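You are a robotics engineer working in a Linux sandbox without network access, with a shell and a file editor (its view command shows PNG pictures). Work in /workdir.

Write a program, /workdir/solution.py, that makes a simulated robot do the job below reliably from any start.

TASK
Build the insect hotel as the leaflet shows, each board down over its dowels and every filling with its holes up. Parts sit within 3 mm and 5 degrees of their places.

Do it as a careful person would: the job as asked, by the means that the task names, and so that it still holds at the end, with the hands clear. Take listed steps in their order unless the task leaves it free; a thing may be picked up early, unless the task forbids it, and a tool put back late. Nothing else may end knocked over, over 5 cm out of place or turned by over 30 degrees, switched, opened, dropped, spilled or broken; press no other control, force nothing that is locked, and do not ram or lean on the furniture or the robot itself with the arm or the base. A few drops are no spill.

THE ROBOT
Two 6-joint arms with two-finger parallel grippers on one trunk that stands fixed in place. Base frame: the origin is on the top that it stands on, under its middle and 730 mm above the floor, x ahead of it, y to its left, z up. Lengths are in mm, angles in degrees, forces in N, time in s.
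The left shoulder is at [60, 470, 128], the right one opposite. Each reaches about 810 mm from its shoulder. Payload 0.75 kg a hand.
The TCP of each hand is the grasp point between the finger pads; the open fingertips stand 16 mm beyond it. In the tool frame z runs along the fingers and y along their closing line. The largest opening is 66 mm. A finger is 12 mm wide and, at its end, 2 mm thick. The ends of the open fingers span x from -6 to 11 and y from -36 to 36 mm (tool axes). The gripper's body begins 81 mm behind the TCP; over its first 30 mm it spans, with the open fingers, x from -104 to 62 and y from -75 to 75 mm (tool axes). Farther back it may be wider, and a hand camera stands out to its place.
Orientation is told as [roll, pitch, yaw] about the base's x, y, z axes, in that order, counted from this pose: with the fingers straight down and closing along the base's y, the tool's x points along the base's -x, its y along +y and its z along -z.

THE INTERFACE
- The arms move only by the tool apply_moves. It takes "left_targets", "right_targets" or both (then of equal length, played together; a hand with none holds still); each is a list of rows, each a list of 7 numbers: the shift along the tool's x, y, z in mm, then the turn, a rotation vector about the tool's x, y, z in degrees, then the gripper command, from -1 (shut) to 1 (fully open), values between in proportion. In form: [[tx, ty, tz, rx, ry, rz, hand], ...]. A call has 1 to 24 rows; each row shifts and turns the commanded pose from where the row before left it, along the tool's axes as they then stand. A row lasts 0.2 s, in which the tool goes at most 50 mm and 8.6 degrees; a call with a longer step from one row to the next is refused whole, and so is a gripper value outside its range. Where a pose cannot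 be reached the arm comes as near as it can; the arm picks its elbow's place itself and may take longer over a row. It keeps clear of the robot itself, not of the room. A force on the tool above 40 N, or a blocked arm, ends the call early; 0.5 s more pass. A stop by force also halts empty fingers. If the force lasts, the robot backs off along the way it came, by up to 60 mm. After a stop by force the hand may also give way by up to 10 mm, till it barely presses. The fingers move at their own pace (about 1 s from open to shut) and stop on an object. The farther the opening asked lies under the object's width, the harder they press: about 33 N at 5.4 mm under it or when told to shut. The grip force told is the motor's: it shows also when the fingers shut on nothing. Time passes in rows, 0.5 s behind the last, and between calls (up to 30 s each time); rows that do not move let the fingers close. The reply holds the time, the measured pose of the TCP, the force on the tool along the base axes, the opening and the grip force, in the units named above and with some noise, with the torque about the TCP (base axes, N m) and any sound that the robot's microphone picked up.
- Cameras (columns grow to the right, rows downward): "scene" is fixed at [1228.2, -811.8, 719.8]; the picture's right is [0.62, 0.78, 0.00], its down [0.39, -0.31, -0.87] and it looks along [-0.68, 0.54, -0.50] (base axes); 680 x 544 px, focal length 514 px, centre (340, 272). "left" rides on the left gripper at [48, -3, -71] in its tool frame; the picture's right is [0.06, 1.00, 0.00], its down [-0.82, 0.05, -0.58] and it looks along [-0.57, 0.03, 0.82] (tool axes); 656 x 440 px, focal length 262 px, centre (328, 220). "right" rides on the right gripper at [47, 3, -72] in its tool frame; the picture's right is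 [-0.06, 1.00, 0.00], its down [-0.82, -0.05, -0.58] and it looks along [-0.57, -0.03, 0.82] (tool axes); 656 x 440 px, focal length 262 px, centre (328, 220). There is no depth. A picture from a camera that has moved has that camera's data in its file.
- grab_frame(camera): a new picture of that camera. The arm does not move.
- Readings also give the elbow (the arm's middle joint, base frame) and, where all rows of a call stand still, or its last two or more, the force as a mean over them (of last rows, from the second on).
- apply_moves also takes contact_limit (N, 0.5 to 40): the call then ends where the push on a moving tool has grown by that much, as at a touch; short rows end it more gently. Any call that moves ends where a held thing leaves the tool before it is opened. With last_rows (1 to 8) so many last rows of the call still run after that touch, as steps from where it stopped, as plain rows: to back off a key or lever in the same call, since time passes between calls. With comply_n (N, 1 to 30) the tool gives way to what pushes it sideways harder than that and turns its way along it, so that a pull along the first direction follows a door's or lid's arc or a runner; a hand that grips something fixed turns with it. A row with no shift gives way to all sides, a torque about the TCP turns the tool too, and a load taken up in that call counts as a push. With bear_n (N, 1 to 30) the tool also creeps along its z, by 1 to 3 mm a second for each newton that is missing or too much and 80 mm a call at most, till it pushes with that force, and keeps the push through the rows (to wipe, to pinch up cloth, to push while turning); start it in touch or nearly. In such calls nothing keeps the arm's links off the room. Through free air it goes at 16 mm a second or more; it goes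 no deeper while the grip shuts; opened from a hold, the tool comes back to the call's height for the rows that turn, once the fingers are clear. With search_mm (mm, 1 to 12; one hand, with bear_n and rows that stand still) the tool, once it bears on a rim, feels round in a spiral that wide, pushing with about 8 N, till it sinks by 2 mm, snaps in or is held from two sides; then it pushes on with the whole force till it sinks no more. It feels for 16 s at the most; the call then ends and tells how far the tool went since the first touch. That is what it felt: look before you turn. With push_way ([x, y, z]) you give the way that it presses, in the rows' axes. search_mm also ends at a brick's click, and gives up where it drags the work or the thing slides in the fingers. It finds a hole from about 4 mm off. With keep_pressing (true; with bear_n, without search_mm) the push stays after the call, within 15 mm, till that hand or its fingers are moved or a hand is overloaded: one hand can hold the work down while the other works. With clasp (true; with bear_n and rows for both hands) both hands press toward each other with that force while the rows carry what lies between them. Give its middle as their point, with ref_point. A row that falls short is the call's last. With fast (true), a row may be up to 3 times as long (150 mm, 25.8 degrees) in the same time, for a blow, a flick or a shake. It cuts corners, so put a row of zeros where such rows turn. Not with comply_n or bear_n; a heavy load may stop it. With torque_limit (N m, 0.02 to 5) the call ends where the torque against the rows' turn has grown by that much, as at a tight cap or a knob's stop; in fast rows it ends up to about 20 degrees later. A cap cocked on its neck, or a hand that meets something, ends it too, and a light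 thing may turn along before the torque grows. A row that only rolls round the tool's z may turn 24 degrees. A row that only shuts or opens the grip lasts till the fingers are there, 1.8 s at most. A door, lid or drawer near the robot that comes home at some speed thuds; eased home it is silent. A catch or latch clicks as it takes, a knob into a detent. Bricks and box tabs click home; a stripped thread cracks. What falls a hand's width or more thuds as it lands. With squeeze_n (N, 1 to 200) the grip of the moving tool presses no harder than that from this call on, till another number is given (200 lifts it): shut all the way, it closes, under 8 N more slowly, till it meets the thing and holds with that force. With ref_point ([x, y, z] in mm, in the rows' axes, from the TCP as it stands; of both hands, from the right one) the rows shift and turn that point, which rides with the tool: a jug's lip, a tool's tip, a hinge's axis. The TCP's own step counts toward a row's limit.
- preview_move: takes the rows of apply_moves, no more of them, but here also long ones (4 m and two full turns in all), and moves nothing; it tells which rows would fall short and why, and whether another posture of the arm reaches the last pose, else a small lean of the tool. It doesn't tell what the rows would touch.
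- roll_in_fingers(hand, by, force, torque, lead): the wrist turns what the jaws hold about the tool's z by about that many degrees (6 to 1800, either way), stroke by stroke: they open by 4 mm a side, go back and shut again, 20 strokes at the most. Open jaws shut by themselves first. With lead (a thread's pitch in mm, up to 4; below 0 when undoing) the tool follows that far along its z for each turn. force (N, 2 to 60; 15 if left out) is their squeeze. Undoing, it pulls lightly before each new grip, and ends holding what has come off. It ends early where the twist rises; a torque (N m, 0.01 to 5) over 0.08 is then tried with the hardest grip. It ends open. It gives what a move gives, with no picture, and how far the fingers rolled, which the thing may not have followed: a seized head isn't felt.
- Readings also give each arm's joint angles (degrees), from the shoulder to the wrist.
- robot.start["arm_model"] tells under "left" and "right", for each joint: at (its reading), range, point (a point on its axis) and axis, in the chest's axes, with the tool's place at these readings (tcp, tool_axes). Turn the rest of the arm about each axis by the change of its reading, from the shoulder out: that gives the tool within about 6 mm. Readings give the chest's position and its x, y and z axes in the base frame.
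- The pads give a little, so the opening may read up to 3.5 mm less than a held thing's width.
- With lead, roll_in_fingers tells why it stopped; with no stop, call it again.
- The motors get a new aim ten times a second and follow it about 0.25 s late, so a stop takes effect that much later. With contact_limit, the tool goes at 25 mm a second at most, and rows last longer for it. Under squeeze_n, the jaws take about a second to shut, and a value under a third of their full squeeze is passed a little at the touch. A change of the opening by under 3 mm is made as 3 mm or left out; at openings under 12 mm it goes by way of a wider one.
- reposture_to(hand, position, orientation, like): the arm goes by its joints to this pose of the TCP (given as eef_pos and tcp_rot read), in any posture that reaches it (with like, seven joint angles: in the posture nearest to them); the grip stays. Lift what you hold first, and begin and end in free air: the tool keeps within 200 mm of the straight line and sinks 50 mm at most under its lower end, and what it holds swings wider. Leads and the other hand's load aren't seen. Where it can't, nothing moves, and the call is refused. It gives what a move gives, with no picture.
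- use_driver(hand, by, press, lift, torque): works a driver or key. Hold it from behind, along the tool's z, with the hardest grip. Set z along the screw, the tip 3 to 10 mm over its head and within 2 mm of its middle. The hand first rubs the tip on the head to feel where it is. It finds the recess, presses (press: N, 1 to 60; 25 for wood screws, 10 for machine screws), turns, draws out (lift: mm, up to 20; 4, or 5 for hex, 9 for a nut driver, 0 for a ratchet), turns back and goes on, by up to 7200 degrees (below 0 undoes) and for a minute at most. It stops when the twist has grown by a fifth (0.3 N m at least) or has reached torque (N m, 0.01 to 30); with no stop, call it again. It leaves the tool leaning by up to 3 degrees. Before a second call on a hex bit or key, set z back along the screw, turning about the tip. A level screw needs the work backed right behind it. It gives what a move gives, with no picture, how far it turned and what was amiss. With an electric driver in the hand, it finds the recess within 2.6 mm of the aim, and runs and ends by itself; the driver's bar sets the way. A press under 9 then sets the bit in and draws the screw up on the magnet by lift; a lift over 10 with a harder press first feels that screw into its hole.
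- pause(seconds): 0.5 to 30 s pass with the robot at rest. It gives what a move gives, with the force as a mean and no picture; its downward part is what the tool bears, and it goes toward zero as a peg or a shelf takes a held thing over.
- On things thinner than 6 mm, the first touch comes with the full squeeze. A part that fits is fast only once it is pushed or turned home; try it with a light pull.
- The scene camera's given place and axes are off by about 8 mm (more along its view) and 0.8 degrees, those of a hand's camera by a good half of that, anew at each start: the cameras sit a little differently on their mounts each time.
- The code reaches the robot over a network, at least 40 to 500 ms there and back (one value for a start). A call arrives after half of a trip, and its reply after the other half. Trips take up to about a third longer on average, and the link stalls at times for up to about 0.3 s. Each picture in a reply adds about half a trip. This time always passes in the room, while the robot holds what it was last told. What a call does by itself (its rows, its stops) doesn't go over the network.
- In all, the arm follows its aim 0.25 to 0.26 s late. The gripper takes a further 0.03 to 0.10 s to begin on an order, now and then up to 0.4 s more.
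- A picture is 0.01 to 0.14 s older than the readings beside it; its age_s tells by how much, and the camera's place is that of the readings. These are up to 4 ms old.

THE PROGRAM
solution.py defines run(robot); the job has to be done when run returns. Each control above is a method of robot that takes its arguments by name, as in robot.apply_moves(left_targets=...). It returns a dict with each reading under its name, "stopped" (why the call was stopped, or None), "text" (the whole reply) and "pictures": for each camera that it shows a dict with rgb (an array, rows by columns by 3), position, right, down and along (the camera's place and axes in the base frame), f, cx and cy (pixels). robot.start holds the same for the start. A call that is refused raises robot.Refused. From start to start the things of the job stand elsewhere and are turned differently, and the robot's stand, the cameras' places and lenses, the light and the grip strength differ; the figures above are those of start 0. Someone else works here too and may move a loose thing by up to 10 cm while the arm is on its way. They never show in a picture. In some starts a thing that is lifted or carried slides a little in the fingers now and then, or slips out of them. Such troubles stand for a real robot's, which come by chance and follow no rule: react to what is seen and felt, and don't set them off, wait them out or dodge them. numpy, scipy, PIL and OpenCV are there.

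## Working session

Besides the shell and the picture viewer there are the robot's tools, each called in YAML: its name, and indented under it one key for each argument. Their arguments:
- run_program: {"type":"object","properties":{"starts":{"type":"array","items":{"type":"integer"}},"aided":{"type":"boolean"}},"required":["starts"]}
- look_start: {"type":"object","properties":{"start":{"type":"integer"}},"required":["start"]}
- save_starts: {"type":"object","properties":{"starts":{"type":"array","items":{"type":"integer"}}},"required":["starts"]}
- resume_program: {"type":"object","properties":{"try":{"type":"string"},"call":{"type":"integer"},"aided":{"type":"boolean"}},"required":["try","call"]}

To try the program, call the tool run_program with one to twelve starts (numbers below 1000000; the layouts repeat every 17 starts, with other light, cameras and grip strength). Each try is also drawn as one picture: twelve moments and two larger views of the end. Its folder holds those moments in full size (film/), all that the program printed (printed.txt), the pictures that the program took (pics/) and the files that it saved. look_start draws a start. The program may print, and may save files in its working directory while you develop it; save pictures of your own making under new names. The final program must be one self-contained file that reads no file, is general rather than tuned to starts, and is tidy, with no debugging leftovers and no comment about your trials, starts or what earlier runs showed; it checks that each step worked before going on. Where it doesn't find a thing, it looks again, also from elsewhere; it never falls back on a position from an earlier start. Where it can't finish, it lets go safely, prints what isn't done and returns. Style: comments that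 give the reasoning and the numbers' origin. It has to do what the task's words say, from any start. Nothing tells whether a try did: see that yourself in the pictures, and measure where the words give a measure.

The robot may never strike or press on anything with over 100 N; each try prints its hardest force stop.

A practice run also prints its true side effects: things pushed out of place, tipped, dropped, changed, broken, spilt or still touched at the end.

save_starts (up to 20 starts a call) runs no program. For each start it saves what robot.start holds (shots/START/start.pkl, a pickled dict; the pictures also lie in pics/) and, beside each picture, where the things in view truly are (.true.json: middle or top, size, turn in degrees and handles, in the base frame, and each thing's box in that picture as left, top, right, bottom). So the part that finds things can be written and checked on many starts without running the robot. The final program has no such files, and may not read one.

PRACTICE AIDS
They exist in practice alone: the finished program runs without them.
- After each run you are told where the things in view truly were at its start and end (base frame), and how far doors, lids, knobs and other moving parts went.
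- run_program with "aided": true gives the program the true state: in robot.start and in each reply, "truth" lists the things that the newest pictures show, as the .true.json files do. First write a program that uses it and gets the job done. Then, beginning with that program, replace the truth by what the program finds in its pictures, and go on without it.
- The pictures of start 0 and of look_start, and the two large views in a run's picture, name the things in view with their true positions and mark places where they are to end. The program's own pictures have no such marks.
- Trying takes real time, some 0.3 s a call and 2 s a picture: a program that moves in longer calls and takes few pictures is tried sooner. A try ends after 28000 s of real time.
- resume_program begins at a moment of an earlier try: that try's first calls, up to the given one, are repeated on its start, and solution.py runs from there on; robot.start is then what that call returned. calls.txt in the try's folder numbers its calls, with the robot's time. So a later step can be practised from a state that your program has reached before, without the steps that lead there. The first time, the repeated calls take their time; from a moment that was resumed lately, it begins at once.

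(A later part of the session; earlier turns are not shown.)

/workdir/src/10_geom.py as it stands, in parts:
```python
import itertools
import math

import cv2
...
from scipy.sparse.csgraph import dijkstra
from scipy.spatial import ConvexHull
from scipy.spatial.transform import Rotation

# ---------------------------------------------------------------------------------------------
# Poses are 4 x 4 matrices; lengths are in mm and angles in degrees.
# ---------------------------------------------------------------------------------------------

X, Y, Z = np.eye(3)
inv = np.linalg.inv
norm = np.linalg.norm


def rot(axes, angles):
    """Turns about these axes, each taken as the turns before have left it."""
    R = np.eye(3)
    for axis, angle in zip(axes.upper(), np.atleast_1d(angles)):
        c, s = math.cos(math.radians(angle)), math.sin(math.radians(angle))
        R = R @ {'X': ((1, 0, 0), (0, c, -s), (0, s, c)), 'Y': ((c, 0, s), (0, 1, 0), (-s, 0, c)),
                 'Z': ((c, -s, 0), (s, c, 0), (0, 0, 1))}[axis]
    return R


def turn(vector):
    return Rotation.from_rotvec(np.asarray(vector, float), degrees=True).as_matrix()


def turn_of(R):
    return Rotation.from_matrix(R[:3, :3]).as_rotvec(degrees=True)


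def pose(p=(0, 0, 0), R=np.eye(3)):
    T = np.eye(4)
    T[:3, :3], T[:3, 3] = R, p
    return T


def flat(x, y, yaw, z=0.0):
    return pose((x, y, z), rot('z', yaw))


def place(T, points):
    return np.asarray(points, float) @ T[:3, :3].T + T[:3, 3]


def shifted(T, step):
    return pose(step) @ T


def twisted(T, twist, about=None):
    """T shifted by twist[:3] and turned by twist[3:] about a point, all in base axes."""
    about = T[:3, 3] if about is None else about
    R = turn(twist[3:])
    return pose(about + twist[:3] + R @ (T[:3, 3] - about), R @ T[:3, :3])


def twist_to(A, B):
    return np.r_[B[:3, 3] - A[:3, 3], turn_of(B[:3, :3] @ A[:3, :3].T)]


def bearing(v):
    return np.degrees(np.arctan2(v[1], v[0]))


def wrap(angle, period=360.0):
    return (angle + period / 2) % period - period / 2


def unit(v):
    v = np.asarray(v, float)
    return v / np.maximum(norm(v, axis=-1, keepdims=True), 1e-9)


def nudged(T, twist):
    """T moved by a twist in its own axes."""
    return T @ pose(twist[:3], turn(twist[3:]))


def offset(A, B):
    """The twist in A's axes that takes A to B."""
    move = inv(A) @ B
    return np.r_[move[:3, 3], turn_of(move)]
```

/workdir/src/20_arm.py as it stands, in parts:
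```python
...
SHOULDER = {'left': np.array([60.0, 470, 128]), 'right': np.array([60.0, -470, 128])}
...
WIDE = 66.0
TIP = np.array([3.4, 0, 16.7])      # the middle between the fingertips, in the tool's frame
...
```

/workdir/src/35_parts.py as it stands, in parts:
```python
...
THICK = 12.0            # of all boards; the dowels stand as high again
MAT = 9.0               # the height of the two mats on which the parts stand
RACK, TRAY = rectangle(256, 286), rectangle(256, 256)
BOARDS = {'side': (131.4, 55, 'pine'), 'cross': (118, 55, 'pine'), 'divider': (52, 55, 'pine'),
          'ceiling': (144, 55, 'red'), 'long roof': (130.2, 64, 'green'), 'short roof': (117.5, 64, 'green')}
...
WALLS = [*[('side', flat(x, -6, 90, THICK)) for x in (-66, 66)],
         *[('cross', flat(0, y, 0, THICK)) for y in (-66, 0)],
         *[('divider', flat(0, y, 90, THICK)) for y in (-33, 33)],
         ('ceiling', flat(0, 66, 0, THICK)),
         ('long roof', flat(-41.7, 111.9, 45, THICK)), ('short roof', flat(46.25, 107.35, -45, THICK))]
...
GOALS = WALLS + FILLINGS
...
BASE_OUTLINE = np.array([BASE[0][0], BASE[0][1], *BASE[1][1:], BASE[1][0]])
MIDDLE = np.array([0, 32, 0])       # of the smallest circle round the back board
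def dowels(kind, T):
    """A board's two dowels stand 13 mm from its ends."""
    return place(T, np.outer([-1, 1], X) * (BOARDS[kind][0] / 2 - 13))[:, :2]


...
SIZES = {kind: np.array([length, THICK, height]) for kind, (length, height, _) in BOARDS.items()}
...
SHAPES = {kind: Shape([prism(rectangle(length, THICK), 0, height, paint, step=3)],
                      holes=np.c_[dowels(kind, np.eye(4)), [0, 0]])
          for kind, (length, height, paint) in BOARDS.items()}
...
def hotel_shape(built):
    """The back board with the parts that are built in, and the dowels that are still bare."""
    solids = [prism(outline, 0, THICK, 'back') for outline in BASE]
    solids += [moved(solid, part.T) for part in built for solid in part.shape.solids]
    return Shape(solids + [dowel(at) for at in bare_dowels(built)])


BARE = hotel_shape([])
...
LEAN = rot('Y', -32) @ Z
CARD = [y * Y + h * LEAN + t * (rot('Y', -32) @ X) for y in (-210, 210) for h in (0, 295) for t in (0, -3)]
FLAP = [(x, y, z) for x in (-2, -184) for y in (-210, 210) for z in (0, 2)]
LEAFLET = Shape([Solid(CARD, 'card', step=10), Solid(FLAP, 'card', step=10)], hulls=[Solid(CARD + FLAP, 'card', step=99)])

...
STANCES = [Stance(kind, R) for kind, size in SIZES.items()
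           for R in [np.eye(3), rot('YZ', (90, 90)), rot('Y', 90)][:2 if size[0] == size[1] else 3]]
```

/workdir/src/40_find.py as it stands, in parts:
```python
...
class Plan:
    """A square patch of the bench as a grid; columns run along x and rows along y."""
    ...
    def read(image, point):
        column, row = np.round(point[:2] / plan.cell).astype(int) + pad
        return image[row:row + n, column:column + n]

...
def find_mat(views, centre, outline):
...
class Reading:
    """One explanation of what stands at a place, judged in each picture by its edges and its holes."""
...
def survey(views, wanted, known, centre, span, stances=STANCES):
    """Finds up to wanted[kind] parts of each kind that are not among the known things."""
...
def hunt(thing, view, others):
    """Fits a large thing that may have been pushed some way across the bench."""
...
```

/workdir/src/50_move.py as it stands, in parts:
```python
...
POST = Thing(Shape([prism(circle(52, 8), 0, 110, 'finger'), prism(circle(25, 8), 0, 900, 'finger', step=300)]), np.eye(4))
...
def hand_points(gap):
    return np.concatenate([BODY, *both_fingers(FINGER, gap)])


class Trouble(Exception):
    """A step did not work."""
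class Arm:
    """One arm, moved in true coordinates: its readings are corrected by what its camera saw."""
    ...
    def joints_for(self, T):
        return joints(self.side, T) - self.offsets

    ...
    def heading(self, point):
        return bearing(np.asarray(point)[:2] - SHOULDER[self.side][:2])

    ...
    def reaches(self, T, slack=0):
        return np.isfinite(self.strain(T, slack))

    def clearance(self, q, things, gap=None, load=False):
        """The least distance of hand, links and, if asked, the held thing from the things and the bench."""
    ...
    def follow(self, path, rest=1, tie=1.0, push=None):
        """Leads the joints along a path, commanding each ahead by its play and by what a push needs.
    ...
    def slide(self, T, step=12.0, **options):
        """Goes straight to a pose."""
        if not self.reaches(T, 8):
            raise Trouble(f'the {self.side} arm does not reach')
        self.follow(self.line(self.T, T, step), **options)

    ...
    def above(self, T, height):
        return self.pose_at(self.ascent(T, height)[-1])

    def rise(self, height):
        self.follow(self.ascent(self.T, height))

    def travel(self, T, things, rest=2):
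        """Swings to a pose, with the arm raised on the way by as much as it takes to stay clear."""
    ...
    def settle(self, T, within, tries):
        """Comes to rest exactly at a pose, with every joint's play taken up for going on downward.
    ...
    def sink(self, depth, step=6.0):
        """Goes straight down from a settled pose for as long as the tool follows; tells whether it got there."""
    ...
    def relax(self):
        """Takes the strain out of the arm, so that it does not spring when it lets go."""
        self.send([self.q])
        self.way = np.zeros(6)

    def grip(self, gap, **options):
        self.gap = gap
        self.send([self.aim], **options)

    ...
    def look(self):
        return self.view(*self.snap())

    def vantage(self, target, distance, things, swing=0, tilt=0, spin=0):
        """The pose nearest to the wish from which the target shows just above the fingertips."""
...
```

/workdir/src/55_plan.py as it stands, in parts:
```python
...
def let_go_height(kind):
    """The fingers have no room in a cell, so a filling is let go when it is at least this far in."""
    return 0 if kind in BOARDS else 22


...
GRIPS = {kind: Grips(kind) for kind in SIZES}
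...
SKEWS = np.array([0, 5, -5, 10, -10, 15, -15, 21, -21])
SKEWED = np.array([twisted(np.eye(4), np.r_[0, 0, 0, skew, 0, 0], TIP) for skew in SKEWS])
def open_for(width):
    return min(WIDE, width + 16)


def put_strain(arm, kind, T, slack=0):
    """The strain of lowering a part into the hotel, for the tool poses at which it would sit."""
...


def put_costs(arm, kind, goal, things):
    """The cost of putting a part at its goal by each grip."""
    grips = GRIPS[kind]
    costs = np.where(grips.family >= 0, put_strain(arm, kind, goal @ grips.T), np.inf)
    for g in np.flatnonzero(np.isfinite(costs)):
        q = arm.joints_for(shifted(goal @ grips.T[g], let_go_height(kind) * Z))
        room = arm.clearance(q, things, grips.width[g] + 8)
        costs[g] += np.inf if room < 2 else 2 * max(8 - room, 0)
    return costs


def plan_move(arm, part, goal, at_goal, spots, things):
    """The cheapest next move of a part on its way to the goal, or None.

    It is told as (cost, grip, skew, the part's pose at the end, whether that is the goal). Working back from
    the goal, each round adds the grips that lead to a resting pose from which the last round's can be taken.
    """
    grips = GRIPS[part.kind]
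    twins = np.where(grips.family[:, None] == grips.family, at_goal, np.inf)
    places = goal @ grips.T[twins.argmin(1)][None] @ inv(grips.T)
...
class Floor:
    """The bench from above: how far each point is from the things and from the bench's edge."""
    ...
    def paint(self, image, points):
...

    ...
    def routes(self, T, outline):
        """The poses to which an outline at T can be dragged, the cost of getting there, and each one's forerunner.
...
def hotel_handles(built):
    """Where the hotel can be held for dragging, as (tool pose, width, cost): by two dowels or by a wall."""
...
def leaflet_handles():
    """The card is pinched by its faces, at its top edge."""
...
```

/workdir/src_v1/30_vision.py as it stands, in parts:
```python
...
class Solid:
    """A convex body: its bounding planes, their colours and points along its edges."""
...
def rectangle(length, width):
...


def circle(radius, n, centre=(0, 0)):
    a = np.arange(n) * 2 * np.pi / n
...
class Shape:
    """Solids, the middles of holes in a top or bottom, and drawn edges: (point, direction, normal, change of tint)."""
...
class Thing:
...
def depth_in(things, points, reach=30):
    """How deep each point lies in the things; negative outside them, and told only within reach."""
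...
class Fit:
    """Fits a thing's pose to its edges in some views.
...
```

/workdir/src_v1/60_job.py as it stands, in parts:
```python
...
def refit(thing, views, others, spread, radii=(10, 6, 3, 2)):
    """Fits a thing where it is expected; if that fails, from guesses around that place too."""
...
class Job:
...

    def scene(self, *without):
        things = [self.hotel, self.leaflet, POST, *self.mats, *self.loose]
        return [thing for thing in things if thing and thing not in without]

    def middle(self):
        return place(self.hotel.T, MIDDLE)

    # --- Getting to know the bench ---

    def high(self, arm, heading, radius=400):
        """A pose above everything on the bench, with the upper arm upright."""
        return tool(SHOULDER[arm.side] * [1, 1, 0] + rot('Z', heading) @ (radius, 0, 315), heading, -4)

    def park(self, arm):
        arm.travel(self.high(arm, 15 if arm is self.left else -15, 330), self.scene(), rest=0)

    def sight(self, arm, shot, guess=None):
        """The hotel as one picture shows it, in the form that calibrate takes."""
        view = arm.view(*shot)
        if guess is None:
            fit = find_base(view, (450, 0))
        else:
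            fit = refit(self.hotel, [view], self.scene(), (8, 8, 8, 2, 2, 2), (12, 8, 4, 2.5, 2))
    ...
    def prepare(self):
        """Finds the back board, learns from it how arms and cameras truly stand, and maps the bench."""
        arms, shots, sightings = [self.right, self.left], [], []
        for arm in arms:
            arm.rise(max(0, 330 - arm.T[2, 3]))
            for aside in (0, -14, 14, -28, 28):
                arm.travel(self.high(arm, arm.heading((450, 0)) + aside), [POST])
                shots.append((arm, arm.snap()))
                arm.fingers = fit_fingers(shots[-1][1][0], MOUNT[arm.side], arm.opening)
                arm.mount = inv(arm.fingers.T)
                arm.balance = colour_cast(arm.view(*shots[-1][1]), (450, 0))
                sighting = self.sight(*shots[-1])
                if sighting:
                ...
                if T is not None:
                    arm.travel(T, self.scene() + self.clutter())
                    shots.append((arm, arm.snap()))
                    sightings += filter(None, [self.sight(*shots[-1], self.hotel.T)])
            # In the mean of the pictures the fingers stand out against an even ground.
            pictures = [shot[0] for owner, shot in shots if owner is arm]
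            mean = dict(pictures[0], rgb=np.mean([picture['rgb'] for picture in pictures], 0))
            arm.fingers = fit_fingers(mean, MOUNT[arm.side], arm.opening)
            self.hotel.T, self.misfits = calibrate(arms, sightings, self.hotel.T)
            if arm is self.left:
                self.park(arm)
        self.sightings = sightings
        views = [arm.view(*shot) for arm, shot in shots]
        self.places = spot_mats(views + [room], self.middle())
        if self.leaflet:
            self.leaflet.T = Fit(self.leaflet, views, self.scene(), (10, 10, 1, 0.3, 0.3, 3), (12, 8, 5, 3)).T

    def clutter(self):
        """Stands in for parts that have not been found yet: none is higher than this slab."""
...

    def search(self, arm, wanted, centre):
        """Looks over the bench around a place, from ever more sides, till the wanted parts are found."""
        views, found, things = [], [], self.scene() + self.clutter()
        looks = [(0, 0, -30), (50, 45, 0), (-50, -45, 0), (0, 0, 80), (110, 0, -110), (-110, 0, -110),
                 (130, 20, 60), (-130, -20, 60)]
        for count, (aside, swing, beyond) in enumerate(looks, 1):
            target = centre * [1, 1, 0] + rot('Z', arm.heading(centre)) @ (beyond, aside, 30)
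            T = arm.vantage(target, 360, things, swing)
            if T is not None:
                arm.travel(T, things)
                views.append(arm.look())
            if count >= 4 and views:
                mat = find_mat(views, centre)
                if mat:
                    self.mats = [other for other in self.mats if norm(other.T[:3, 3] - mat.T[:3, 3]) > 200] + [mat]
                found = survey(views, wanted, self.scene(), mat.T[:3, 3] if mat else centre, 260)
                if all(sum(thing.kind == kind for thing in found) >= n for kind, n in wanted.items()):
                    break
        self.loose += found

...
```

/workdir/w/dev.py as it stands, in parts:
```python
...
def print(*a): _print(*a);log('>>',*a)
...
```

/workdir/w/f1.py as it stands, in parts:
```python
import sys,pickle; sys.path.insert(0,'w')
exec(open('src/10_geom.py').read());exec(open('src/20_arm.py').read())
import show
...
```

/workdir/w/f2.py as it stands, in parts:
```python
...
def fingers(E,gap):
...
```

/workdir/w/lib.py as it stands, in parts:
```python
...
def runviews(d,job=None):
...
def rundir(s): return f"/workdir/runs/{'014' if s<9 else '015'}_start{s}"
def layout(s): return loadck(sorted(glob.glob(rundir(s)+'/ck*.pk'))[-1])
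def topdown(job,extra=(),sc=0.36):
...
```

```bash
cd /workdir; python3 - <<'E'
s=open('src_v1/60_job.py').read()
prep=s[s.index("    # --- Getting to know the bench ---"):s.index("    def search(")]
prep=prep.replace('''    def park(self, arm):
        arm.travel(self.high(arm, 15 if arm is self.left else -15, 330), self.scene(), rest=0)
''','''    def park(self, arm):
        T = self.high(arm, 15 if arm is self.left else -15, 330)
        if norm(arm.T[:3, 3] - T[:3, 3]) > 50:
            arm.travel(T, self.scene(), rest=0)

    def use(self, arm):
        self.park(self.left if arm is self.right else self.right)
        self.arm = arm
''').replace("arm.rise(max(0, 330 - arm.T[2, 3]))","arm.rise(max(1, 330 - arm.T[2, 3]))")
prep=prep.replace("self.hotel.T, self.misfits = calibrate","self.hotel.T, self.misfits = calibrate").replace("        self.sightings = sightings\n","")
open('src/60_job.py','w').write('''

# ---------------------------------------------------------------------------------------------
# The job
# ---------------------------------------------------------------------------------------------

class Job:
    def __init__(self, robot):
        self.robot = robot
        self.left, self.right = Arm(robot, 'left'), Arm(robot, 'right')
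        self.arm = self.right       # the arm at work; the other one is parked
        self.hotel = self.leaflet = None
        self.mats, self.loose = [], []
        self.built = []             # the parts that are in place, posed in the hotel's frame
        self.lost = None            # where a part was last before it went missing
        self.leaflet_home = None    # set while the leaflet is pushed aside
        self.failures = 0           # of the step at hand

    def scene(self, *without):
        things = [self.hotel, self.leaflet, POST, *self.mats, *self.loose]
        return [thing for thing in things if thing and thing not in without]

    def middle(self):
        return place(self.hotel.T, MIDDLE)

'''+prep+'''    def missing(self, kinds):
        counts = Counter(kind for kind, _ in GOALS[len(self.built):] if kind in kinds)
        return counts - Counter(part.kind for part in self.loose)

    def search(self, centre, kinds, mat=None):
        """Looks over the bench round a place, from ever more sides, till no part of these kinds is missing."""
        arm, views = min(self.left, self.right, key=lambda arm: norm(centre - SHOULDER[arm.side])), []
        self.use(arm)
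        looks = [(-60, 110, -15), (-60, -110, 15), (70, -100, -30), (70, 100, 30), (-130, 0, 0), (140, 0, 0),
                 (0, 190, 40), (0, -190, -40), (-20, 30, 70), (-20, -30, -70)]
        for count, (beyond, aside, swing) in enumerate(looks, 1):
            target = centre * [1, 1, 0] + rot('Z', arm.heading(centre)) @ (beyond, aside, 30)
            T = arm.vantage(target, 330 if count < 9 else 250, self.scene() + self.clutter(), swing)
            if T is not None:
                arm.travel(T, self.scene() + self.clutter())
                views.append(arm.look())
            if count < 4 or count % 2 or not views:
                continue
            if mat is not None and (found := find_mat(views, centre, mat)):
                self.mats.append(found)
                mat, centre = None, found.T[:3, 3]
            for part in [part for part in self.loose if norm(part.T[:3, 3] - centre) < 300]:
                reading = Reading(part.kind, part.T, views, self.scene(part))
                if reading.count > 25 and reading.share < 0.55:
                    self.loose.remove(part)
            stances = [stance for stance in STANCES if stance.upright or stance.kind not in BOARDS or count > 6]
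            for part in survey(views, self.missing(kinds), self.scene(), centre, 270, stances):
                if self.missing(kinds)[part.kind]:
                    self.loose.append(part)
            if not self.missing(kinds):
                break

    def explore(self):
        """Finds the parts on their mats, and takes the bench to reach as far as things stand on it."""
        self.search(self.places[0], BOARDS, RACK)
        self.search(self.places[1], SIZES.keys() - BOARDS.keys(), TRAY)
        self.bench = np.concatenate([place(thing.T, thing.shape.hulls[0].points)[:, :2] for thing in self.scene()]
                                    + [circle(100, 12, shoulder[:2]) for shoulder in SHOULDER.values()])
        self.places.append(self.middle())

    def find(self, kind):
        """Searches for a missing part: where it was last, where the parts stood, then all round."""
        ring = [centre + np.r_[way, 0] for centre in self.places[:2] for way in circle(220, 4)]
        mats = self.places[:2] if kind in BOARDS else self.places[1::-1]
        for centre in ([] if self.lost is None else [self.lost]) + mats + [self.middle()] + ring:
            self.search(centre, SIZES)
            if any(part.kind == kind for part in self.loose):
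                return
        raise Trouble(f'no {kind} is to be found')

    def locate(self, thing):
        """Finds the hotel or the leaflet anew."""
        centre = place(thing.T, thing.shape.solids[0].centre)
        for arm, distance, swing in itertools.product((self.arm, self.left, self.right), (300, 420), (0, 35, -35)):
            T = arm.vantage(centre, distance, self.scene() + self.clutter(), swing)
            if T is not None and (arm is self.arm or not self.arm.held):
                self.use(arm)
                arm.travel(T, self.scene() + self.clutter())
                fit = hunt(thing, arm.look(), self.scene())
                if fit.share > 0.5 and fit.count > 40:
                    thing.T = fit.T
                    return
        raise Trouble(f'the {thing.kind} is not to be found')

    # --- Taking and putting down ---

    def review(self, arm, thing, neighbours):
        """Measures a thing, and if asked those next to it, from where the hand is now."""
        view = arm.look()
        lean = 0.7 if thing.kind not in SIZES or thing.kind in BOARDS else 2.5
        fit = refit(thing, [view], self.scene(), (4, 4, 3, lean, lean, 3))
        if fit.share < 0.45 or fit.count < 20:
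            if thing in self.loose:
                self.loose.remove(thing)
                self.lost = thing.T[:3, 3]
            raise Trouble(f'the {thing.kind} is not where it was')
        thing.T = fit.T
        for other in self.loose if neighbours else ():
            if other is not thing and norm(other.T[:3, 3] - thing.T[:3, 3]) < 110:
                fit = Fit(other, [view], self.scene(), (4, 4, 3, 1, 1, 2))
                if fit.share > 0.6 and fit.count > 30:
                    other.T = fit.T

    def seize(self, arm, thing, grip, width):
        """Shuts the fingers on a thing, with the tool at this pose in the thing's frame."""
        self.use(arm)
        arm.gap = open_for(width)
        top = max(place(thing.T, solid.points)[:, 2].max() for solid in thing.shape.solids)
        over = min(top - place(thing.T @ grip, TIP)[2], 35) + 8
        for height in (over + 65, over + 12):
            arm.travel(arm.above(thing.T @ grip, height), self.scene())
            self.review(arm, thing, height > over + 20)
            T = thing.T @ grip
            if not arm.reaches(T, 6) or arm.clearance(arm.joints_for(T), self.scene()) < 0.5:
                raise Trouble(f'the {thing.kind} needs another grip')
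        arm.settle(arm.above(T, over), 1.2, 3)
        arm.slide(T, 8, tie=0.5)
        arm.settle(T, 1.5, 2)
        # Reeds in a card sleeve are not to be crushed.
        arm.grip(0, squeeze_n=18 if thing.kind == 'reeds' else 200)
        if not -4.5 < arm.opening - width < 3:
            raise Trouble(f'the fingers missed the {thing.kind}')

    def take(self, arm, part, g, k):
        grips = GRIPS[part.kind]
        self.seize(arm, part, grips.T[g] @ SKEWED[k], grips.width[g])
        # The fingers centre and square the part; only the misses in their own plane remain.
        miss = offset(part.T @ grips.T[g] @ SKEWED[k], arm.T) * [1, 0, 1, 0, 1, 0]
        self.loose.remove(part)
        arm.held = Thing(part.shape, inv(nudged(grips.T[g], miss)), part.kind)
        arm.rise(90)

    def watch(self, arm, spread):
        """Measures how the held part lies in the fingers; gives the picture and the part as it shows there."""
        view = arm.look()
        part = Thing(arm.held.shape, arm.T @ arm.held.T, arm.held.kind)
        # It can slide and swing between the pads, but hardly move across them.
        normal = abs(arm.held.T[1, :3])
        fit = refit(part, [view], self.scene(), spread * np.r_[3 - 2 * normal, 1 + 3 * normal], (14, 8, 4, 2.5))
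        if fit.share < 0.4:
            raise Trouble(f'the {part.kind} does not show in the fingers as it should')
        part.T, arm.held.T = fit.T, inv(arm.T) @ fit.T
        return view, part

    def let_go(self, arm):
        arm.relax()
        arm.grip(min(WIDE, arm.opening + 10))
        arm.held = None

    def spots(self, arm, part):
        """Some free and level places within easy reach, at which a part can be put down."""
        things = [thing for thing in self.scene(part) if thing.kind != 'mat']
        floor, need = Floor(SHOULDER[arm.side], self.bench, things, -5), SIZES[part.kind].max() / 2 + 14
        points = np.pad(floor.plan.xy, ((0, 0), (0, 0), (0, 1)), constant_values=MAT / 2)
        on_mat = np.zeros(floor.room.shape, np.uint8)
        for mat in self.mats:
            floor.paint(on_mat, place(mat.T, mat.shape.foot))
        level = np.maximum(floor.distance(on_mat), floor.distance(1 - on_mat)) > need
        points[..., 2] = MAT * on_mat
        worth = np.minimum(floor.room, need + 60) - 0.2 * abs(norm(points - SHOULDER[arm.side] * [1, 1, 0], axis=2) - 440)
        worth[~level | (floor.room < need + 10)] = -np.inf
        found = []
        while len(found) < 3 and np.isfinite(worth.max()):
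            found.append(points[np.unravel_index(worth.argmax(), worth.shape)])
            worth[norm(points - found[-1], axis=2) < 90] = -np.inf
        return found

    def set_down(self, arm, T):
        """Puts the held part down on the bench at this pose."""
        arm.travel(arm.above(T @ inv(arm.held.T), 70), self.scene())
        self.watch(arm, 1)
        arm.slide(shifted(T, 12 * Z) @ inv(arm.held.T))
        arm.settle(shifted(T, 10 * Z) @ inv(arm.held.T), 1.5, 2)
        arm.sink(26, 4)
        part = Thing(arm.held.shape, shifted(T, [0, 0, (arm.T @ arm.held.T)[2, 3] - T[2, 3]]), arm.held.kind)
        self.let_go(arm)
        self.loose.append(part)
        arm.rise(70)

    # --- Building ---

    def entry(self, kind, goal):
        """The small shift at which a part passes its neighbours with the most room, and how high they are."""
        edges = SHAPES[kind].edges[:, 0]
        rim = place(goal, np.r_[edges[edges[:, 2] < 1], SHAPES[kind].foot]) + 40 * Z
        near = [part for part in self.built if depth_in([part], rim).max() > -7]
        shifts = np.pad(Plan((0, 0), 4, 0.25).xy.reshape(-1, 1, 2), ((0, 0), (0, 0), (0, 1)))
        crowding = 0.03 * norm(shifts[:, 0], axis=1)
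        for part in near:
            crowding += np.exp(depth_in([part], (rim + shifts).reshape(-1, 3)).reshape(len(shifts), -1).max(1) / 1.2)
        return shifts[crowding.argmin(), 0], max([SIZES[part.kind][2] for part in near], default=0)

    def aim(self, arm, spread=0.4):
        """Measures the held part and the hotel in one picture; gives the height of the part's foot over the floor."""
        view, part = self.watch(arm, spread)
        fit = refit(self.hotel, [view], self.scene() + [part], (2, 2, 1.5, 0.4, 0.4, 0.7))
        if fit.share < 0.4:
            raise Trouble('the hotel is not where it was')
        self.hotel.T = fit.T
        return place(inv(self.hotel.T) @ part.T, part.shape.foot)[:, 2].max() - THICK

    def insert(self, arm, goal):
        """Lowers the held part past its neighbours' rims, and a board then over its dowels."""
        def at(lift, aside=0):
            return self.hotel.T @ shifted(goal, lift * Z + aside) @ inv(arm.held.T)

        kind = arm.held.kind
        aside, rim = self.entry(kind, goal)
        gates = [(rim + 3, 42, aside)] * (rim > 0) + [(THICK + 3, 3, 0)] * (kind in BOARDS)
        arm.travel(arm.above(at(64), 22), self.scene())
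        self.aim(arm, 1)
        for top, bottom, aside in gates:
            # The arm scatters by about as much as the fit allows, so it pecks till the part goes in.
            for attempt in range(14):
                feel = rot('Z', 137.5 * attempt) @ X * 0.1 * max(attempt - 2, 0)
                arm.slide(at(top + 2, aside))
                self.aim(arm)
                arm.settle(at(top, aside + feel), 0.4, 4)
                if arm.sink(top - bottom) and self.aim(arm) < bottom + 6:
                    break
            else:
                raise Trouble(f'the {kind} does not go in')
        lift = let_go_height(kind)
        while lift > 0 and arm.clearance(arm.joints_for(at(lift - 2)), [self.hotel], arm.opening + 10) > 0.5:
            lift -= 2
        # A filling is drawn into its corner, to leave room for the next.
        arm.slide(at(lift - 1.5, -0.4 * aside), 6, tie=0, rest=2)
        self.let_go(arm)
        arm.rise(55)
        self.check(arm, Thing(SHAPES[kind], goal, kind))

    def measure(self, arm, part):
        """The pose in the hotel's frame at which a part that has been let go truly sits."""
        view, seen = arm.look(), Thing(part.shape, self.hotel.T @ part.T, part.kind)
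        fit = refit(self.hotel, [view], self.scene() + [seen], (2, 2, 1.5, 0.4, 0.4, 0.7))
        if fit.share > 0.4:
            self.hotel.T = fit.T
        seen.T = self.hotel.T @ part.T
        fit = refit(seen, [view], self.scene(), (1.5, 1.5, 5, 2, 2, 1.5))
        if fit.share < 0.45:
            self.lost = self.middle()
            raise Trouble(f'the {part.kind} is not in its place')
        return inv(self.hotel.T) @ fit.T

    def check(self, arm, part):
        """Sees that a part sits, presses it down where it stands proud, and counts it as built."""
        for push in (5, 12, 20, None):
            T = self.measure(arm, part)
            top = SHAPES[part.kind].foot * 0.6 + SIZES[part.kind][2] * Z
            proud = (place(T, top) - place(part.T, top))[:, 2]
            print('RESULT', part.kind, offset(part.T, T), proud.max())
            if proud.max() < 2:
                break
            if push is None or norm((T - part.T)[:2, 3]) > 6:
                self.loose.append(Thing(part.shape, self.hotel.T @ T, part.kind))
                raise Trouble(f'the {part.kind} does not sit')
            self.press(arm, place(self.hotel.T @ T, top[proud > proud.max() - 1.5].mean(0)), push)
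        if part.kind not in BOARDS:
            part.T = flat(*place(T, 40 * Z)[:2], bearing(T[:, 0]), THICK)
        self.built.append(part)
        self.hotel.shape = hotel_shape(self.built)

    def press(self, arm, point, force):
        """Pushes straight down on a point with the shut fingers."""
        back, T = arm.T, shifted(arm.T, point - place(arm.T, TIP))
        arm.grip(0)
        arm.slide(shifted(T, 15 * Z))
        arm.settle(shifted(T, 10 * Z), 1, 2)
        arm.slide(T, 5, tie=0, push=-force * Z, rest=4)
        arm.relax()
        arm.rise(20)
        arm.gap = WIDE
        arm.slide(back)

    # --- Dragging ---

    def drag(self, thing, path, handles):
        """Drags a thing along as much of a path as one grip allows; tells whether that was all of it."""
        holds, widths, costs = map(np.array, zip(*handles))
        costs = costs + self.jitter(len(costs))
        options, best = [], (np.inf,)
        for arm in (self.left, self.right):
            strain = arm.strain(path[:, None] @ holds, -1)
            for h, length in enumerate(np.isfinite(strain).cumprod(0).sum(0)):
                if length > 1:
                    options.append((costs[h] + strain[:length, h].max() - 30 * length, length, h, arm))
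        for cost, length, h, arm in sorted(options, key=lambda option: option[0])[:150]:
            for clear in range(length + 1) if cost < best[0] else ():
                if clear == length or arm.clearance(arm.joints_for(path[clear] @ holds[h]), self.scene(thing), 30) < 10:
                    if clear > 1:
                        best = min(best, (cost + 30 * (length - clear), clear, h, arm), key=lambda option: option[0])
                    break
        if len(best) == 1:
            raise Trouble(f'the {thing.kind} has no handle within reach')
        _, length, h, arm = best
        self.seize(arm, thing, holds[h], widths[h])
        hold, lead = inv(thing.T) @ arm.T, np.zeros(6)
        # The arm is soft, so it is led further by what it lags; it bears down a little, so as to lift nothing.
        for first in [*range(1, length, 3), length - 1, length - 1]:
            poses = [shifted(T, (thing.T - path[0])[2, 3] * Z - 2 * Z) @ hold for T in path[first:min(first + 3, length)]]
            arm.follow([arm.joints_for(twisted(T, lead)) for T in poses], tie=0)
            lead = np.clip(lead + 0.6 * twist_to(arm.T, poses[-1]) * [1, 1, 0, 0, 0, 1], -30, 30)
        end = arm.T @ inv(hold)
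        thing.T = flat(*end[:2, 3], bearing(end[:, 0]), thing.T[2, 3])
        self.let_go(arm)
        arm.rise(70)
        self.locate(thing)
        return length == len(path)

    def route(self, thing, bound, exact=None):
        """The path to the pose that costs least, the way there included; None if it does not pay to move.

        bound gives a least cost for many poses at once, and exact the true cost of one.
        """
        others = self.scene(thing)
        if thing is self.hotel and self.leaflet_home is not None:
            others.append(Thing(LEAFLET, self.leaflet_home))
        outline, centre = (BASE_OUTLINE, MIDDLE) if thing is self.hotel else (np.array(FOOTPRINT), np.array([-92, 0, 0]))
        poses, costs, before = Floor(place(thing.T, centre), self.bench, others, 45).routes(thing.T, outline)
        here, ends = costs.argmin() if len(costs) == 1 else np.flatnonzero((before < 0) & np.isfinite(costs))[0], np.isfinite(costs)
        totals = np.full(len(costs), np.inf)
        totals[ends] = costs[ends] + bound(poses[ends])
        best = (costs[here] + exact(poses[here]) if exact else totals[here]) - 120, here
        for _ in range(25):
            end = totals.argmin()
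            if totals[end] >= best[0] - 30:
                break
            best = min(best, (costs[end] + exact(poses[end]) if exact else totals[end], end))
            totals[norm(place(poses[end], outline[0].tolist() + [0]) - poses[:, :3] @ np.r_[outline[0], 0, 1], axis=1)
                   + norm(poses[:, :3, 3] - poses[end, :3, 3], axis=1) < 45] = np.inf
        path = [best[1]]
        while before[path[-1]] >= 0:
            path.append(before[path[-1]])
        if len(path) == 1:
            return None
        # The grid's steps are smoothed by a running mean.
        steps = np.c_[poses[path[::-1], :2] @ np.r_[centre, 1], np.unwrap(bearing(poses[path[::-1], :, 0].T), period=360)]
        steps[1:-1] = (steps[:-2] + steps[1:-1] + steps[2:]) / 3
        return np.array([flat(*step, thing.T[2, 3]) @ pose(-centre) for step in steps])

    def hotel_route(self, arm):
        """Where to drag the hotel so that this arm can put in as many as may be of the next parts."""
        numbers = range(len(self.built), len(WALLS) if len(self.built) < len(WALLS) else len(GOALS))
        shoulder = SHOULDER[arm.side] * [1, 1, 0]

        def total(costs):
            stuck = np.maximum.accumulate(np.isinf(costs))
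            return np.where(stuck, 250, 4 * costs).sum(0) + 5000 * stuck[0]

        def farther(poses):
            """A drag ends up to 12 mm short."""
            poses = poses.copy()
            poses[..., :3, 3] += 12 * unit(poses[..., :3, 3] - shoulder)
            return poses

        def bound(poses):
            # Only the distance from the shoulder and the turn against that direction matter.
            away = poses[:, :3, 3] - shoulder
            polar = np.c_[norm(away, axis=1) / 8, wrap(bearing(poses[:, :, 0].T) - bearing(away.T)) / 7.5].round()
            _, first, index = np.unique(polar, axis=0, return_index=True, return_inverse=True)
            costs = []
            for n in numbers:
                kind, goal = GOALS[n]
                fit = fitting_grips(n)
                strain = put_strain(arm, kind, farther(poses[first])[:, None] @ goal @ GRIPS[kind].T[fit])
                costs.append((strain + GRIPS[kind].cost[fit]).min(1))
            return total(np.array(costs))[index.ravel()]

        def exact(T):
            T, things = farther(T), self.scene(self.hotel)
            return total(np.array([(put_costs(arm, n, T, things) + GRIPS[GOALS[n][0]].cost).min() for n in numbers]))

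        return self.route(self.hotel, bound, exact)

    def bring_hotel(self, arm):
        for _ in range(5):
            path = self.hotel_route(arm)
            if path is None or self.drag(self.hotel, path, hotel_handles(self.built)):
                return

    def leaflet_route(self):
        """Where to push the leaflet if it stands in the way of the left upper arm, which lies low when it reaches far."""
        shoulder = SHOULDER['left'][:2]
        ways = unit([point[:2] - shoulder for point in [self.places[2]] + [part.T[:3, 3] for part in self.loose]])
        arm = np.concatenate([shoulder + reach * ways for reach in range(100, 341, 40)])
        edge = np.array([np.r_[y * Y + 295 * LEAN, 1] for y in range(-210, 211, 35)])

        def room(poses):
            return KDTree(arm).query(np.swapaxes(poses[..., :2, :] @ edge.T, -1, -2))[0].min(-1)

        if room(self.leaflet.T) < 60:
            return self.route(self.leaflet, lambda poses: 30 * np.maximum(95 - room(poses), 0))
        return None

    def clear_leaflet(self):
        for _ in range(4):
            path = self.leaflet and self.leaflet_route()
            if path is None:
                return
            if self.leaflet_home is None:
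                self.leaflet_home = self.leaflet.T
            self.drag(self.leaflet, path, leaflet_handles())

    def return_leaflet(self):
        corners = np.pad(FOOTPRINT, ((0, 0), (0, 2)), constant_values=((0, 0), (0, 0))) + [0, 0, 0, 1]
        for _ in range(6):
            def astray(poses):
                return norm((poses - self.leaflet_home)[..., :2, :] @ corners.T, axis=-2).max(-1)
            if self.leaflet_home is None or astray(self.leaflet.T) < 30:
                self.leaflet_home = None
                return
            path = self.route(self.leaflet, lambda poses: 30 * astray(poses))
            if path is not None:
                self.drag(self.leaflet, path, leaflet_handles())
        raise Trouble('the leaflet is not back in its place')

    # --- The steps ---

    def jitter(self, count):
        """After a failure the costs are shaken, so that the next try goes another way."""
        return np.random.default_rng(self.failures).uniform(0, 8 * self.failures, count)

    def next_move(self, arm):
        n = len(self.built)
        kind, goal = GOALS[n]
        at_goal = put_costs(arm, n, self.hotel.T, self.scene(self.hotel))
        at_goal += self.jitter(len(at_goal))
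        moves = [(plan_move(arm, part, self.hotel.T @ goal, at_goal, self.spots(arm, part), self.scene()), part)
                 for part in self.loose if part.kind == kind]
        return min(((*move, part) for move, part in moves if move), key=lambda move: move[0], default=None)

    def advance(self):
        """Makes one move towards the next goal."""
        kind = GOALS[len(self.built)][0]
        arm = self.right if kind in BOARDS else self.left
        if not any(part.kind == kind for part in self.loose):
            self.find(kind)
        move = self.next_move(arm)
        if not move:
            self.bring_hotel(arm)
            move = self.next_move(arm)
        if not move:
            raise Trouble(f'the {kind} cannot be brought to its place')
        _, g, k, T, last, part = move
        self.take(arm, part, g, k)
        if last:
            self.insert(arm, inv(self.hotel.T) @ T)
        else:
            self.set_down(arm, T)
''')
p='src/55_plan.py';s=open(p).read()
a=s.index("def put_costs(");b=s.index("def plan_move(")
s=s[:a]+'''@functools.cache
def fitting_grips(n):
    """The grips with which the hand has room among the earlier parts when it puts in the nth."""
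    (kind, goal), grips = GOALS[n], GRIPS[GOALS[n][0]]
    earlier = [Thing(hotel_shape([Thing(SHAPES[kind], T) for kind, T in GOALS[:n]]), np.eye(4))]
    hands = shifted(goal, let_go_height(kind) * Z) @ grips.T
    return [g for g in np.flatnonzero(grips.family >= 0)
            if depth_in(earlier, place(hands[g], hand_points(grips.width[g] + 10))).max() < -2]


def put_costs(arm, n, hotel, things):
    """The cost of putting in the nth part by each grip, with the hotel at this pose among these things."""
    (kind, goal), fit = GOALS[n], fitting_grips(n)
    hands, costs = hotel @ goal @ GRIPS[kind].T, np.full(len(GRIPS[kind].T), np.inf)
    costs[fit] = put_strain(arm, kind, hands[fit])
    tall = [thing for thing in things if thing.kind not in SIZES and thing.kind != 'mat']
    for g in np.flatnonzero(np.isfinite(costs)):
        room = arm.clearance(arm.joints_for(shifted(hands[g], let_go_height(kind) * Z)), tall, WIDE)
        costs[g] += np.inf if room < 8 else max(20 - room, 0)
    return costs


'''+s[b:]
open(p,'w').write(s)
p='src/10_geom.py';s=open(p).read()
s=s.replace("import itertools\nimport math\n","import functools\nimport itertools\nimport math\nfrom collections import Counter\n").replace("import ConvexHull","import ConvexHull, KDTree")
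open(p,'w').write(s)
p='src/35_parts.py';s=open(p).read()
s=s.replace("LEAFLET = Shape([Solid(CARD, 'card', step=10), Solid(FLAP, 'card', step=10)], hulls=[Solid(CARD + FLAP, 'card', step=99)])",
"LEAFLET = Shape([Solid(CARD, 'card', step=10), Solid(FLAP, 'card', step=10)])\nFOOTPRINT = rectangle(184, 420) - [92, 0]")
open(p,'w').write(s)
E
cat > w/m1.py <<'E'
# offline planning mock
exec(open('/workdir/w/lib.py').read())
def fresh(s):
    job=layout(s);job.arm=job.right;job.lost=job.leaflet_home=None;job.failures=0;job.leaflet.shape=LEAFLET;job.hotel.shape=BARE
    V=runviews(rundir(s),job);job.mats=[find_mat([V[n] for n in V if job.n[k]<n<=job.n[k+1]],job.places[k],(RACK,TRAY)[k]) for k in (0,1)]
    job.loose=[t for t in job.loose if t.T[2,3]>-3.5 and (t.kind not in BOARDS or t.T[2,2]>.9)]
    for t in job.loose:
        t.shape=SHAPES[t.kind]
        if t.T[2,2]<-.9: t.T=t.T@pose(50*Z,rot('X',180))
    if job.missing(['cross']):
        roof=[t for t in job.loose if t.kind=='short roof'][0];job.loose.append(Thing(SHAPES['cross'],shifted(roof.T,42*roof.T[:3,1]*np.sign(roof.T[0,1])),'cross'))
    if job.missing(['side']):
        roof=[t for t in job.loose if t.kind=='long roof'][0];job.loose.append(Thing(SHAPES['side'],shifted(roof.T,-42*roof.T[:3,1]*np.sign(roof.T[0,1])),'side'))
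    job.bench=np.concatenate([place(t.T,t.shape.hulls[0].points)[:,:2] for t in job.scene()]+[circle(100,12,sh[:2]) for sh in SHOULDER.values()]);job.places.append(job.middle())
    return job
class Stop(Exception): pass
def mock(s):
    job=fresh(s);out=[];extra=[];t0=time.time();im0=job.hotel.T.copy(),job.leaflet.T.copy();loose0=[Thing(t.shape,t.T,t.kind) for t in job.loose]
    def seize(arm,thing,grip,width):
        import inspect;L=inspect.currentframe().f_back.f_locals;path=L['path'][:L['length']];thing.T=path[-1]
        out.append(f"<{thing.kind[0].upper()}{arm.side[0]} {L['length']}/{len(L['path'])} t{np.degrees(np.arccos(-grip[2,2])):.0f} w{width:.0f}>")
        extra.append((place(thing.T,np.pad(BASE_OUTLINE if thing is job.hotel else FOOTPRINT,((0,0),(0,1)))),(255,0,0) if len(job.built)<9 else (0,140,0)));raise Stop(L['length']==len(L['path']))
    job.seize=seize;drag=job.drag
    def d(*a):
        try: drag(*a)
        except Stop as e: return e.args[0]
    job.drag=d
    def take(arm,part,g,k):
        job.loose.remove(part);job.p=part;G=GRIPS[part.kind];out.append(f"{part.kind[:2]}{np.degrees(np.arccos(-(part.T@G.T[g])[2,2])):.0f}"+(f"/{SKEWS[k]}" if k else ''))
    def insert(arm,goal): job.p.T=goal;job.built.append(job.p);job.hotel.shape=hotel_shape(job.built)
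    def set_down(arm,T): job.p.T=T;job.loose.append(job.p);out[-1]+='~'
    def find(kind): job.p=Thing(SHAPES[kind],None,kind);insert(None,GOALS[len(job.built)][1]);out.append('(none)');raise Stop()
    job.take,job.insert,job.set_down,job.find=take,insert,set_down,find
    stage=-1
    try:
      for _ in range(40):
        n=len(job.built)
        if n==len(GOALS): break
        try:
            if n in (0,9) and stage<n:
                stage=n
                if n: job.clear_leaflet()
                job.bring_hotel(job.left if n else job.right)
            job.advance()
        except Stop: pass
        except Trouble as e:
            out.append('!!'+str(e));k=GOALS[n][0];job.p=[t for t in job.loose if t.kind==k][0];job.loose.remove(job.p);insert(None,GOALS[n][1])
      job.return_leaflet()
    except Trouble as e: out.append('!!'+str(e))
    print(s,round(time.time()-t0),' '.join(out),flush=True)
    job.hotel.T,job.leaflet.T=im0;job.hotel.shape=BARE;job.loose=loose0
    cv2.imwrite(f'/tmp/m{s}.png',topdown(job,extra)[...,::-1])
if __name__=='__main__':
    for s in map(int,sys.argv[1:]): mock(s)
E
time python3 w/m1.py 0 2
```

```text
0 13 <Hl 19/26 t15 w27> <Hl 7/7 t15 w32> si20 si25 cr21 cr31/5 di20 di26 <Hl 12/12 t35 w12> ce20 lo6 sh31 <Hl 6/6 t40 w12> bl24 bl20 br20 br20~ br20~ br25 re21 re20 re20 re20 lo29
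2 15 <Hr 17/17 t15 w32> si30 si21 cr30 cr20 di25 di21 ce20 lo20 sh20 <Ll 3/3 t32 w3> <Hl 6/6 t30 w12> bl26 !!the block cannot be brought to its place br21 br41/-15 re20 re35 re45 re45/-21 lo35 <Ll 3/3 t32 w3>
real	0m31.846s
user	0m28.869s
sys	0m1.637s
```

```bash
cd /workdir; export OMP_NUM_THREADS=1 OPENBLAS_NUM_THREADS=1; (python3 w/m1.py 1 3 4 6 7 8 9 > /tmp/a.txt 2>&1 & python3 w/m1.py 10 11 12 13 14 15 16 > /tmp/b.txt 2>&1; wait); cat /tmp/a.txt /tmp/b.txt; python3 w/show.py 4 0.85 $(for s in 0 1 2 3 4 6 7 8 9 10 11 12 13 14 15 16; do echo /tmp/m$s.png; done)
```

```text
1 10 <Hr 7/7 t15 w32> si20 si20 cr20 cr20/5 di20 di20 ce20 lo21 sh21 <Hr 8/8 t0 w12> bl24 bl20 br34 br34 re24 re43 re20~ re20 (none) lo28
3 10 <Hr 5/5 t5 w32> si20 si25 cr20 cr10/5 di20 di21 ce20 lo20 sh20 <Hr 14/14 t0 w12> bl20 bl24 br35 br30 re20 re20 re41 re41~ re20 lo44
4 13 <Hr 16/16 t5 w32> si20 si25 cr21 cr21 di21 di21 ce21 lo21 sh20 <Ll 14/14 t32 w3> <Hr 16/17 t35 w12> bl20 bl44 br41 br45/5 re20 re20 re46 re20 lo46 <Ll 15/15 t32 w3>
6 11 <Hr 14/14 t10 w27> si20 si35 cr20 <Hr 14/14 t15 w32> !!the cross cannot be brought to its place di35 di40 ce20 lo20 sh21/10 <Lr 3/3 t35 w3> <Hr 9/9 t35 w12> bl40 bl47/-10~ bl10~ bl10~ bl10~ bl10~ bl10~ bl10~ bl10~ bl10~ bl10~ bl10~ bl10~ bl10~ bl10~ bl10~ bl10~ bl10~ bl10~ bl10~ bl10~ bl10~ bl10~ bl10~ bl10~ bl10~ bl10~ bl10~ bl10~ bl10~ bl10~ <Lr 3/3 t35 w3>
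7 9 <Hr 8/8 t0 w32> si21 si30 cr20 cr20 di21 di21 ce20 lo21 sh21 <Ll 5/5 t32 w3> bl31 bl42/5 br30 br41 re30 re25 re20 re40 lo45~ lo30 <Ll 5/5 t32 w3>
8 16 <Hr 9/9 t5 w32> si20 si21 cr21 cr20 di21 di21 ce21 lo21 sh20 <Ll 5/5 t32 w3> <Hr 7/7 t0 w12> bl31 bl20 br21 !!the brick cannot be brought to its place re19 re19 re30 re9~ re40~ re20 lo30 <Ll 5/5 t32 w3>
9 29 <Hr 8/8 t10 w27> si20 si30 cr35 !!the cross cannot be brought to its place di26 di31/5 ce21 lo16 sh20/10 <Hr 8/8 t15 w12> bl40 bl20 br34 br22 re25 re20 re19 re10~ re20~ re20~ re20~ re20~ re20~ re20~ re20~ re20~ re20~ re20~ re20~ re20~ re20~ re20~ re20~ re20~ re20~ re20~ re20~ re20~ re20~ re20~ re20~
10 12 <Hl 9/10 t15 w27> <Hr 2/2 t5 w32> si21 si35 cr21 !!the cross cannot be brought to its place di20 di26/5 <Hr 13/13 t35 w12> ce21 lo5 sh25/10 <Hr 9/9 t25 w12> bl40 bl20 br40 br51 re25 re24 re43 (none) !!the log cannot be brought to its place
11 16 <Hr 6/6 t5 w32> si20 si29 cr19 cr20 di21 di20 ce21 lo21 sh20 <Hr 7/7 t10 w12> bl31 bl46/-5 br13 !!the brick cannot be brought to its place re20 re21 re20 !!the reeds cannot be brought to its place lo30
12 8 <Hr 5/5 t0 w27> si20 si40 cr35 cr70/21~ cr70 di35 di35 ce20 lo15 sh20/5 <Ll 5/5 t43 w3> <Hr 7/7 t15 w12> bl35 bl20 br35 br40/5 re20 re46 re43 (none) lo29 <Lr 5/5 t43 w3>
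13 19 <Hr 7/7 t5 w32> si20 si25 cr21 cr20 di21 di20 ce20 lo5 sh20 <Ll 11/11 t32 w3> <Hr 6/6 t5 w12> bl36 bl35/-10 br26 !!the brick cannot be brought to its place re20 re20 re40~ re20 !!the reeds cannot be brought to its place lo30 <Ll 11/11 t32 w3>
14 16 !!the hotel has no handle within reach <Hr 12/15 t45 w12> <Hr 4/4 t15 w32> si20 cr20 cr15/10 di20 di30 ce26 <Hr 14/14 t40 w12> lo21 sh20 <Hr 8/8 t25 w12> bl24 bl20 br29 br15/5 re20 re20 re19 re26 lo29
15 9 <Hl 8/15 t15 w28> <Hr 8/8 t10 w27> si19 si40 cr30 cr15/5 di25 di20 ce20 lo20 sh20 <Hr 6/6 t10 w12> bl20 bl19 br54/10 br45~ br30 re18 re21 re47/-21 (none) lo29
16 10 <Hr 3/3 t5 w32> si20 si35 cr35 cr20 di25 di21 ce20 lo20 sh20 <Hr 5/5 t10 w12> bl45 bl31/-5 br34 br33 re30 re24 re46/-21 re2~ re20~ re20 lo31
```

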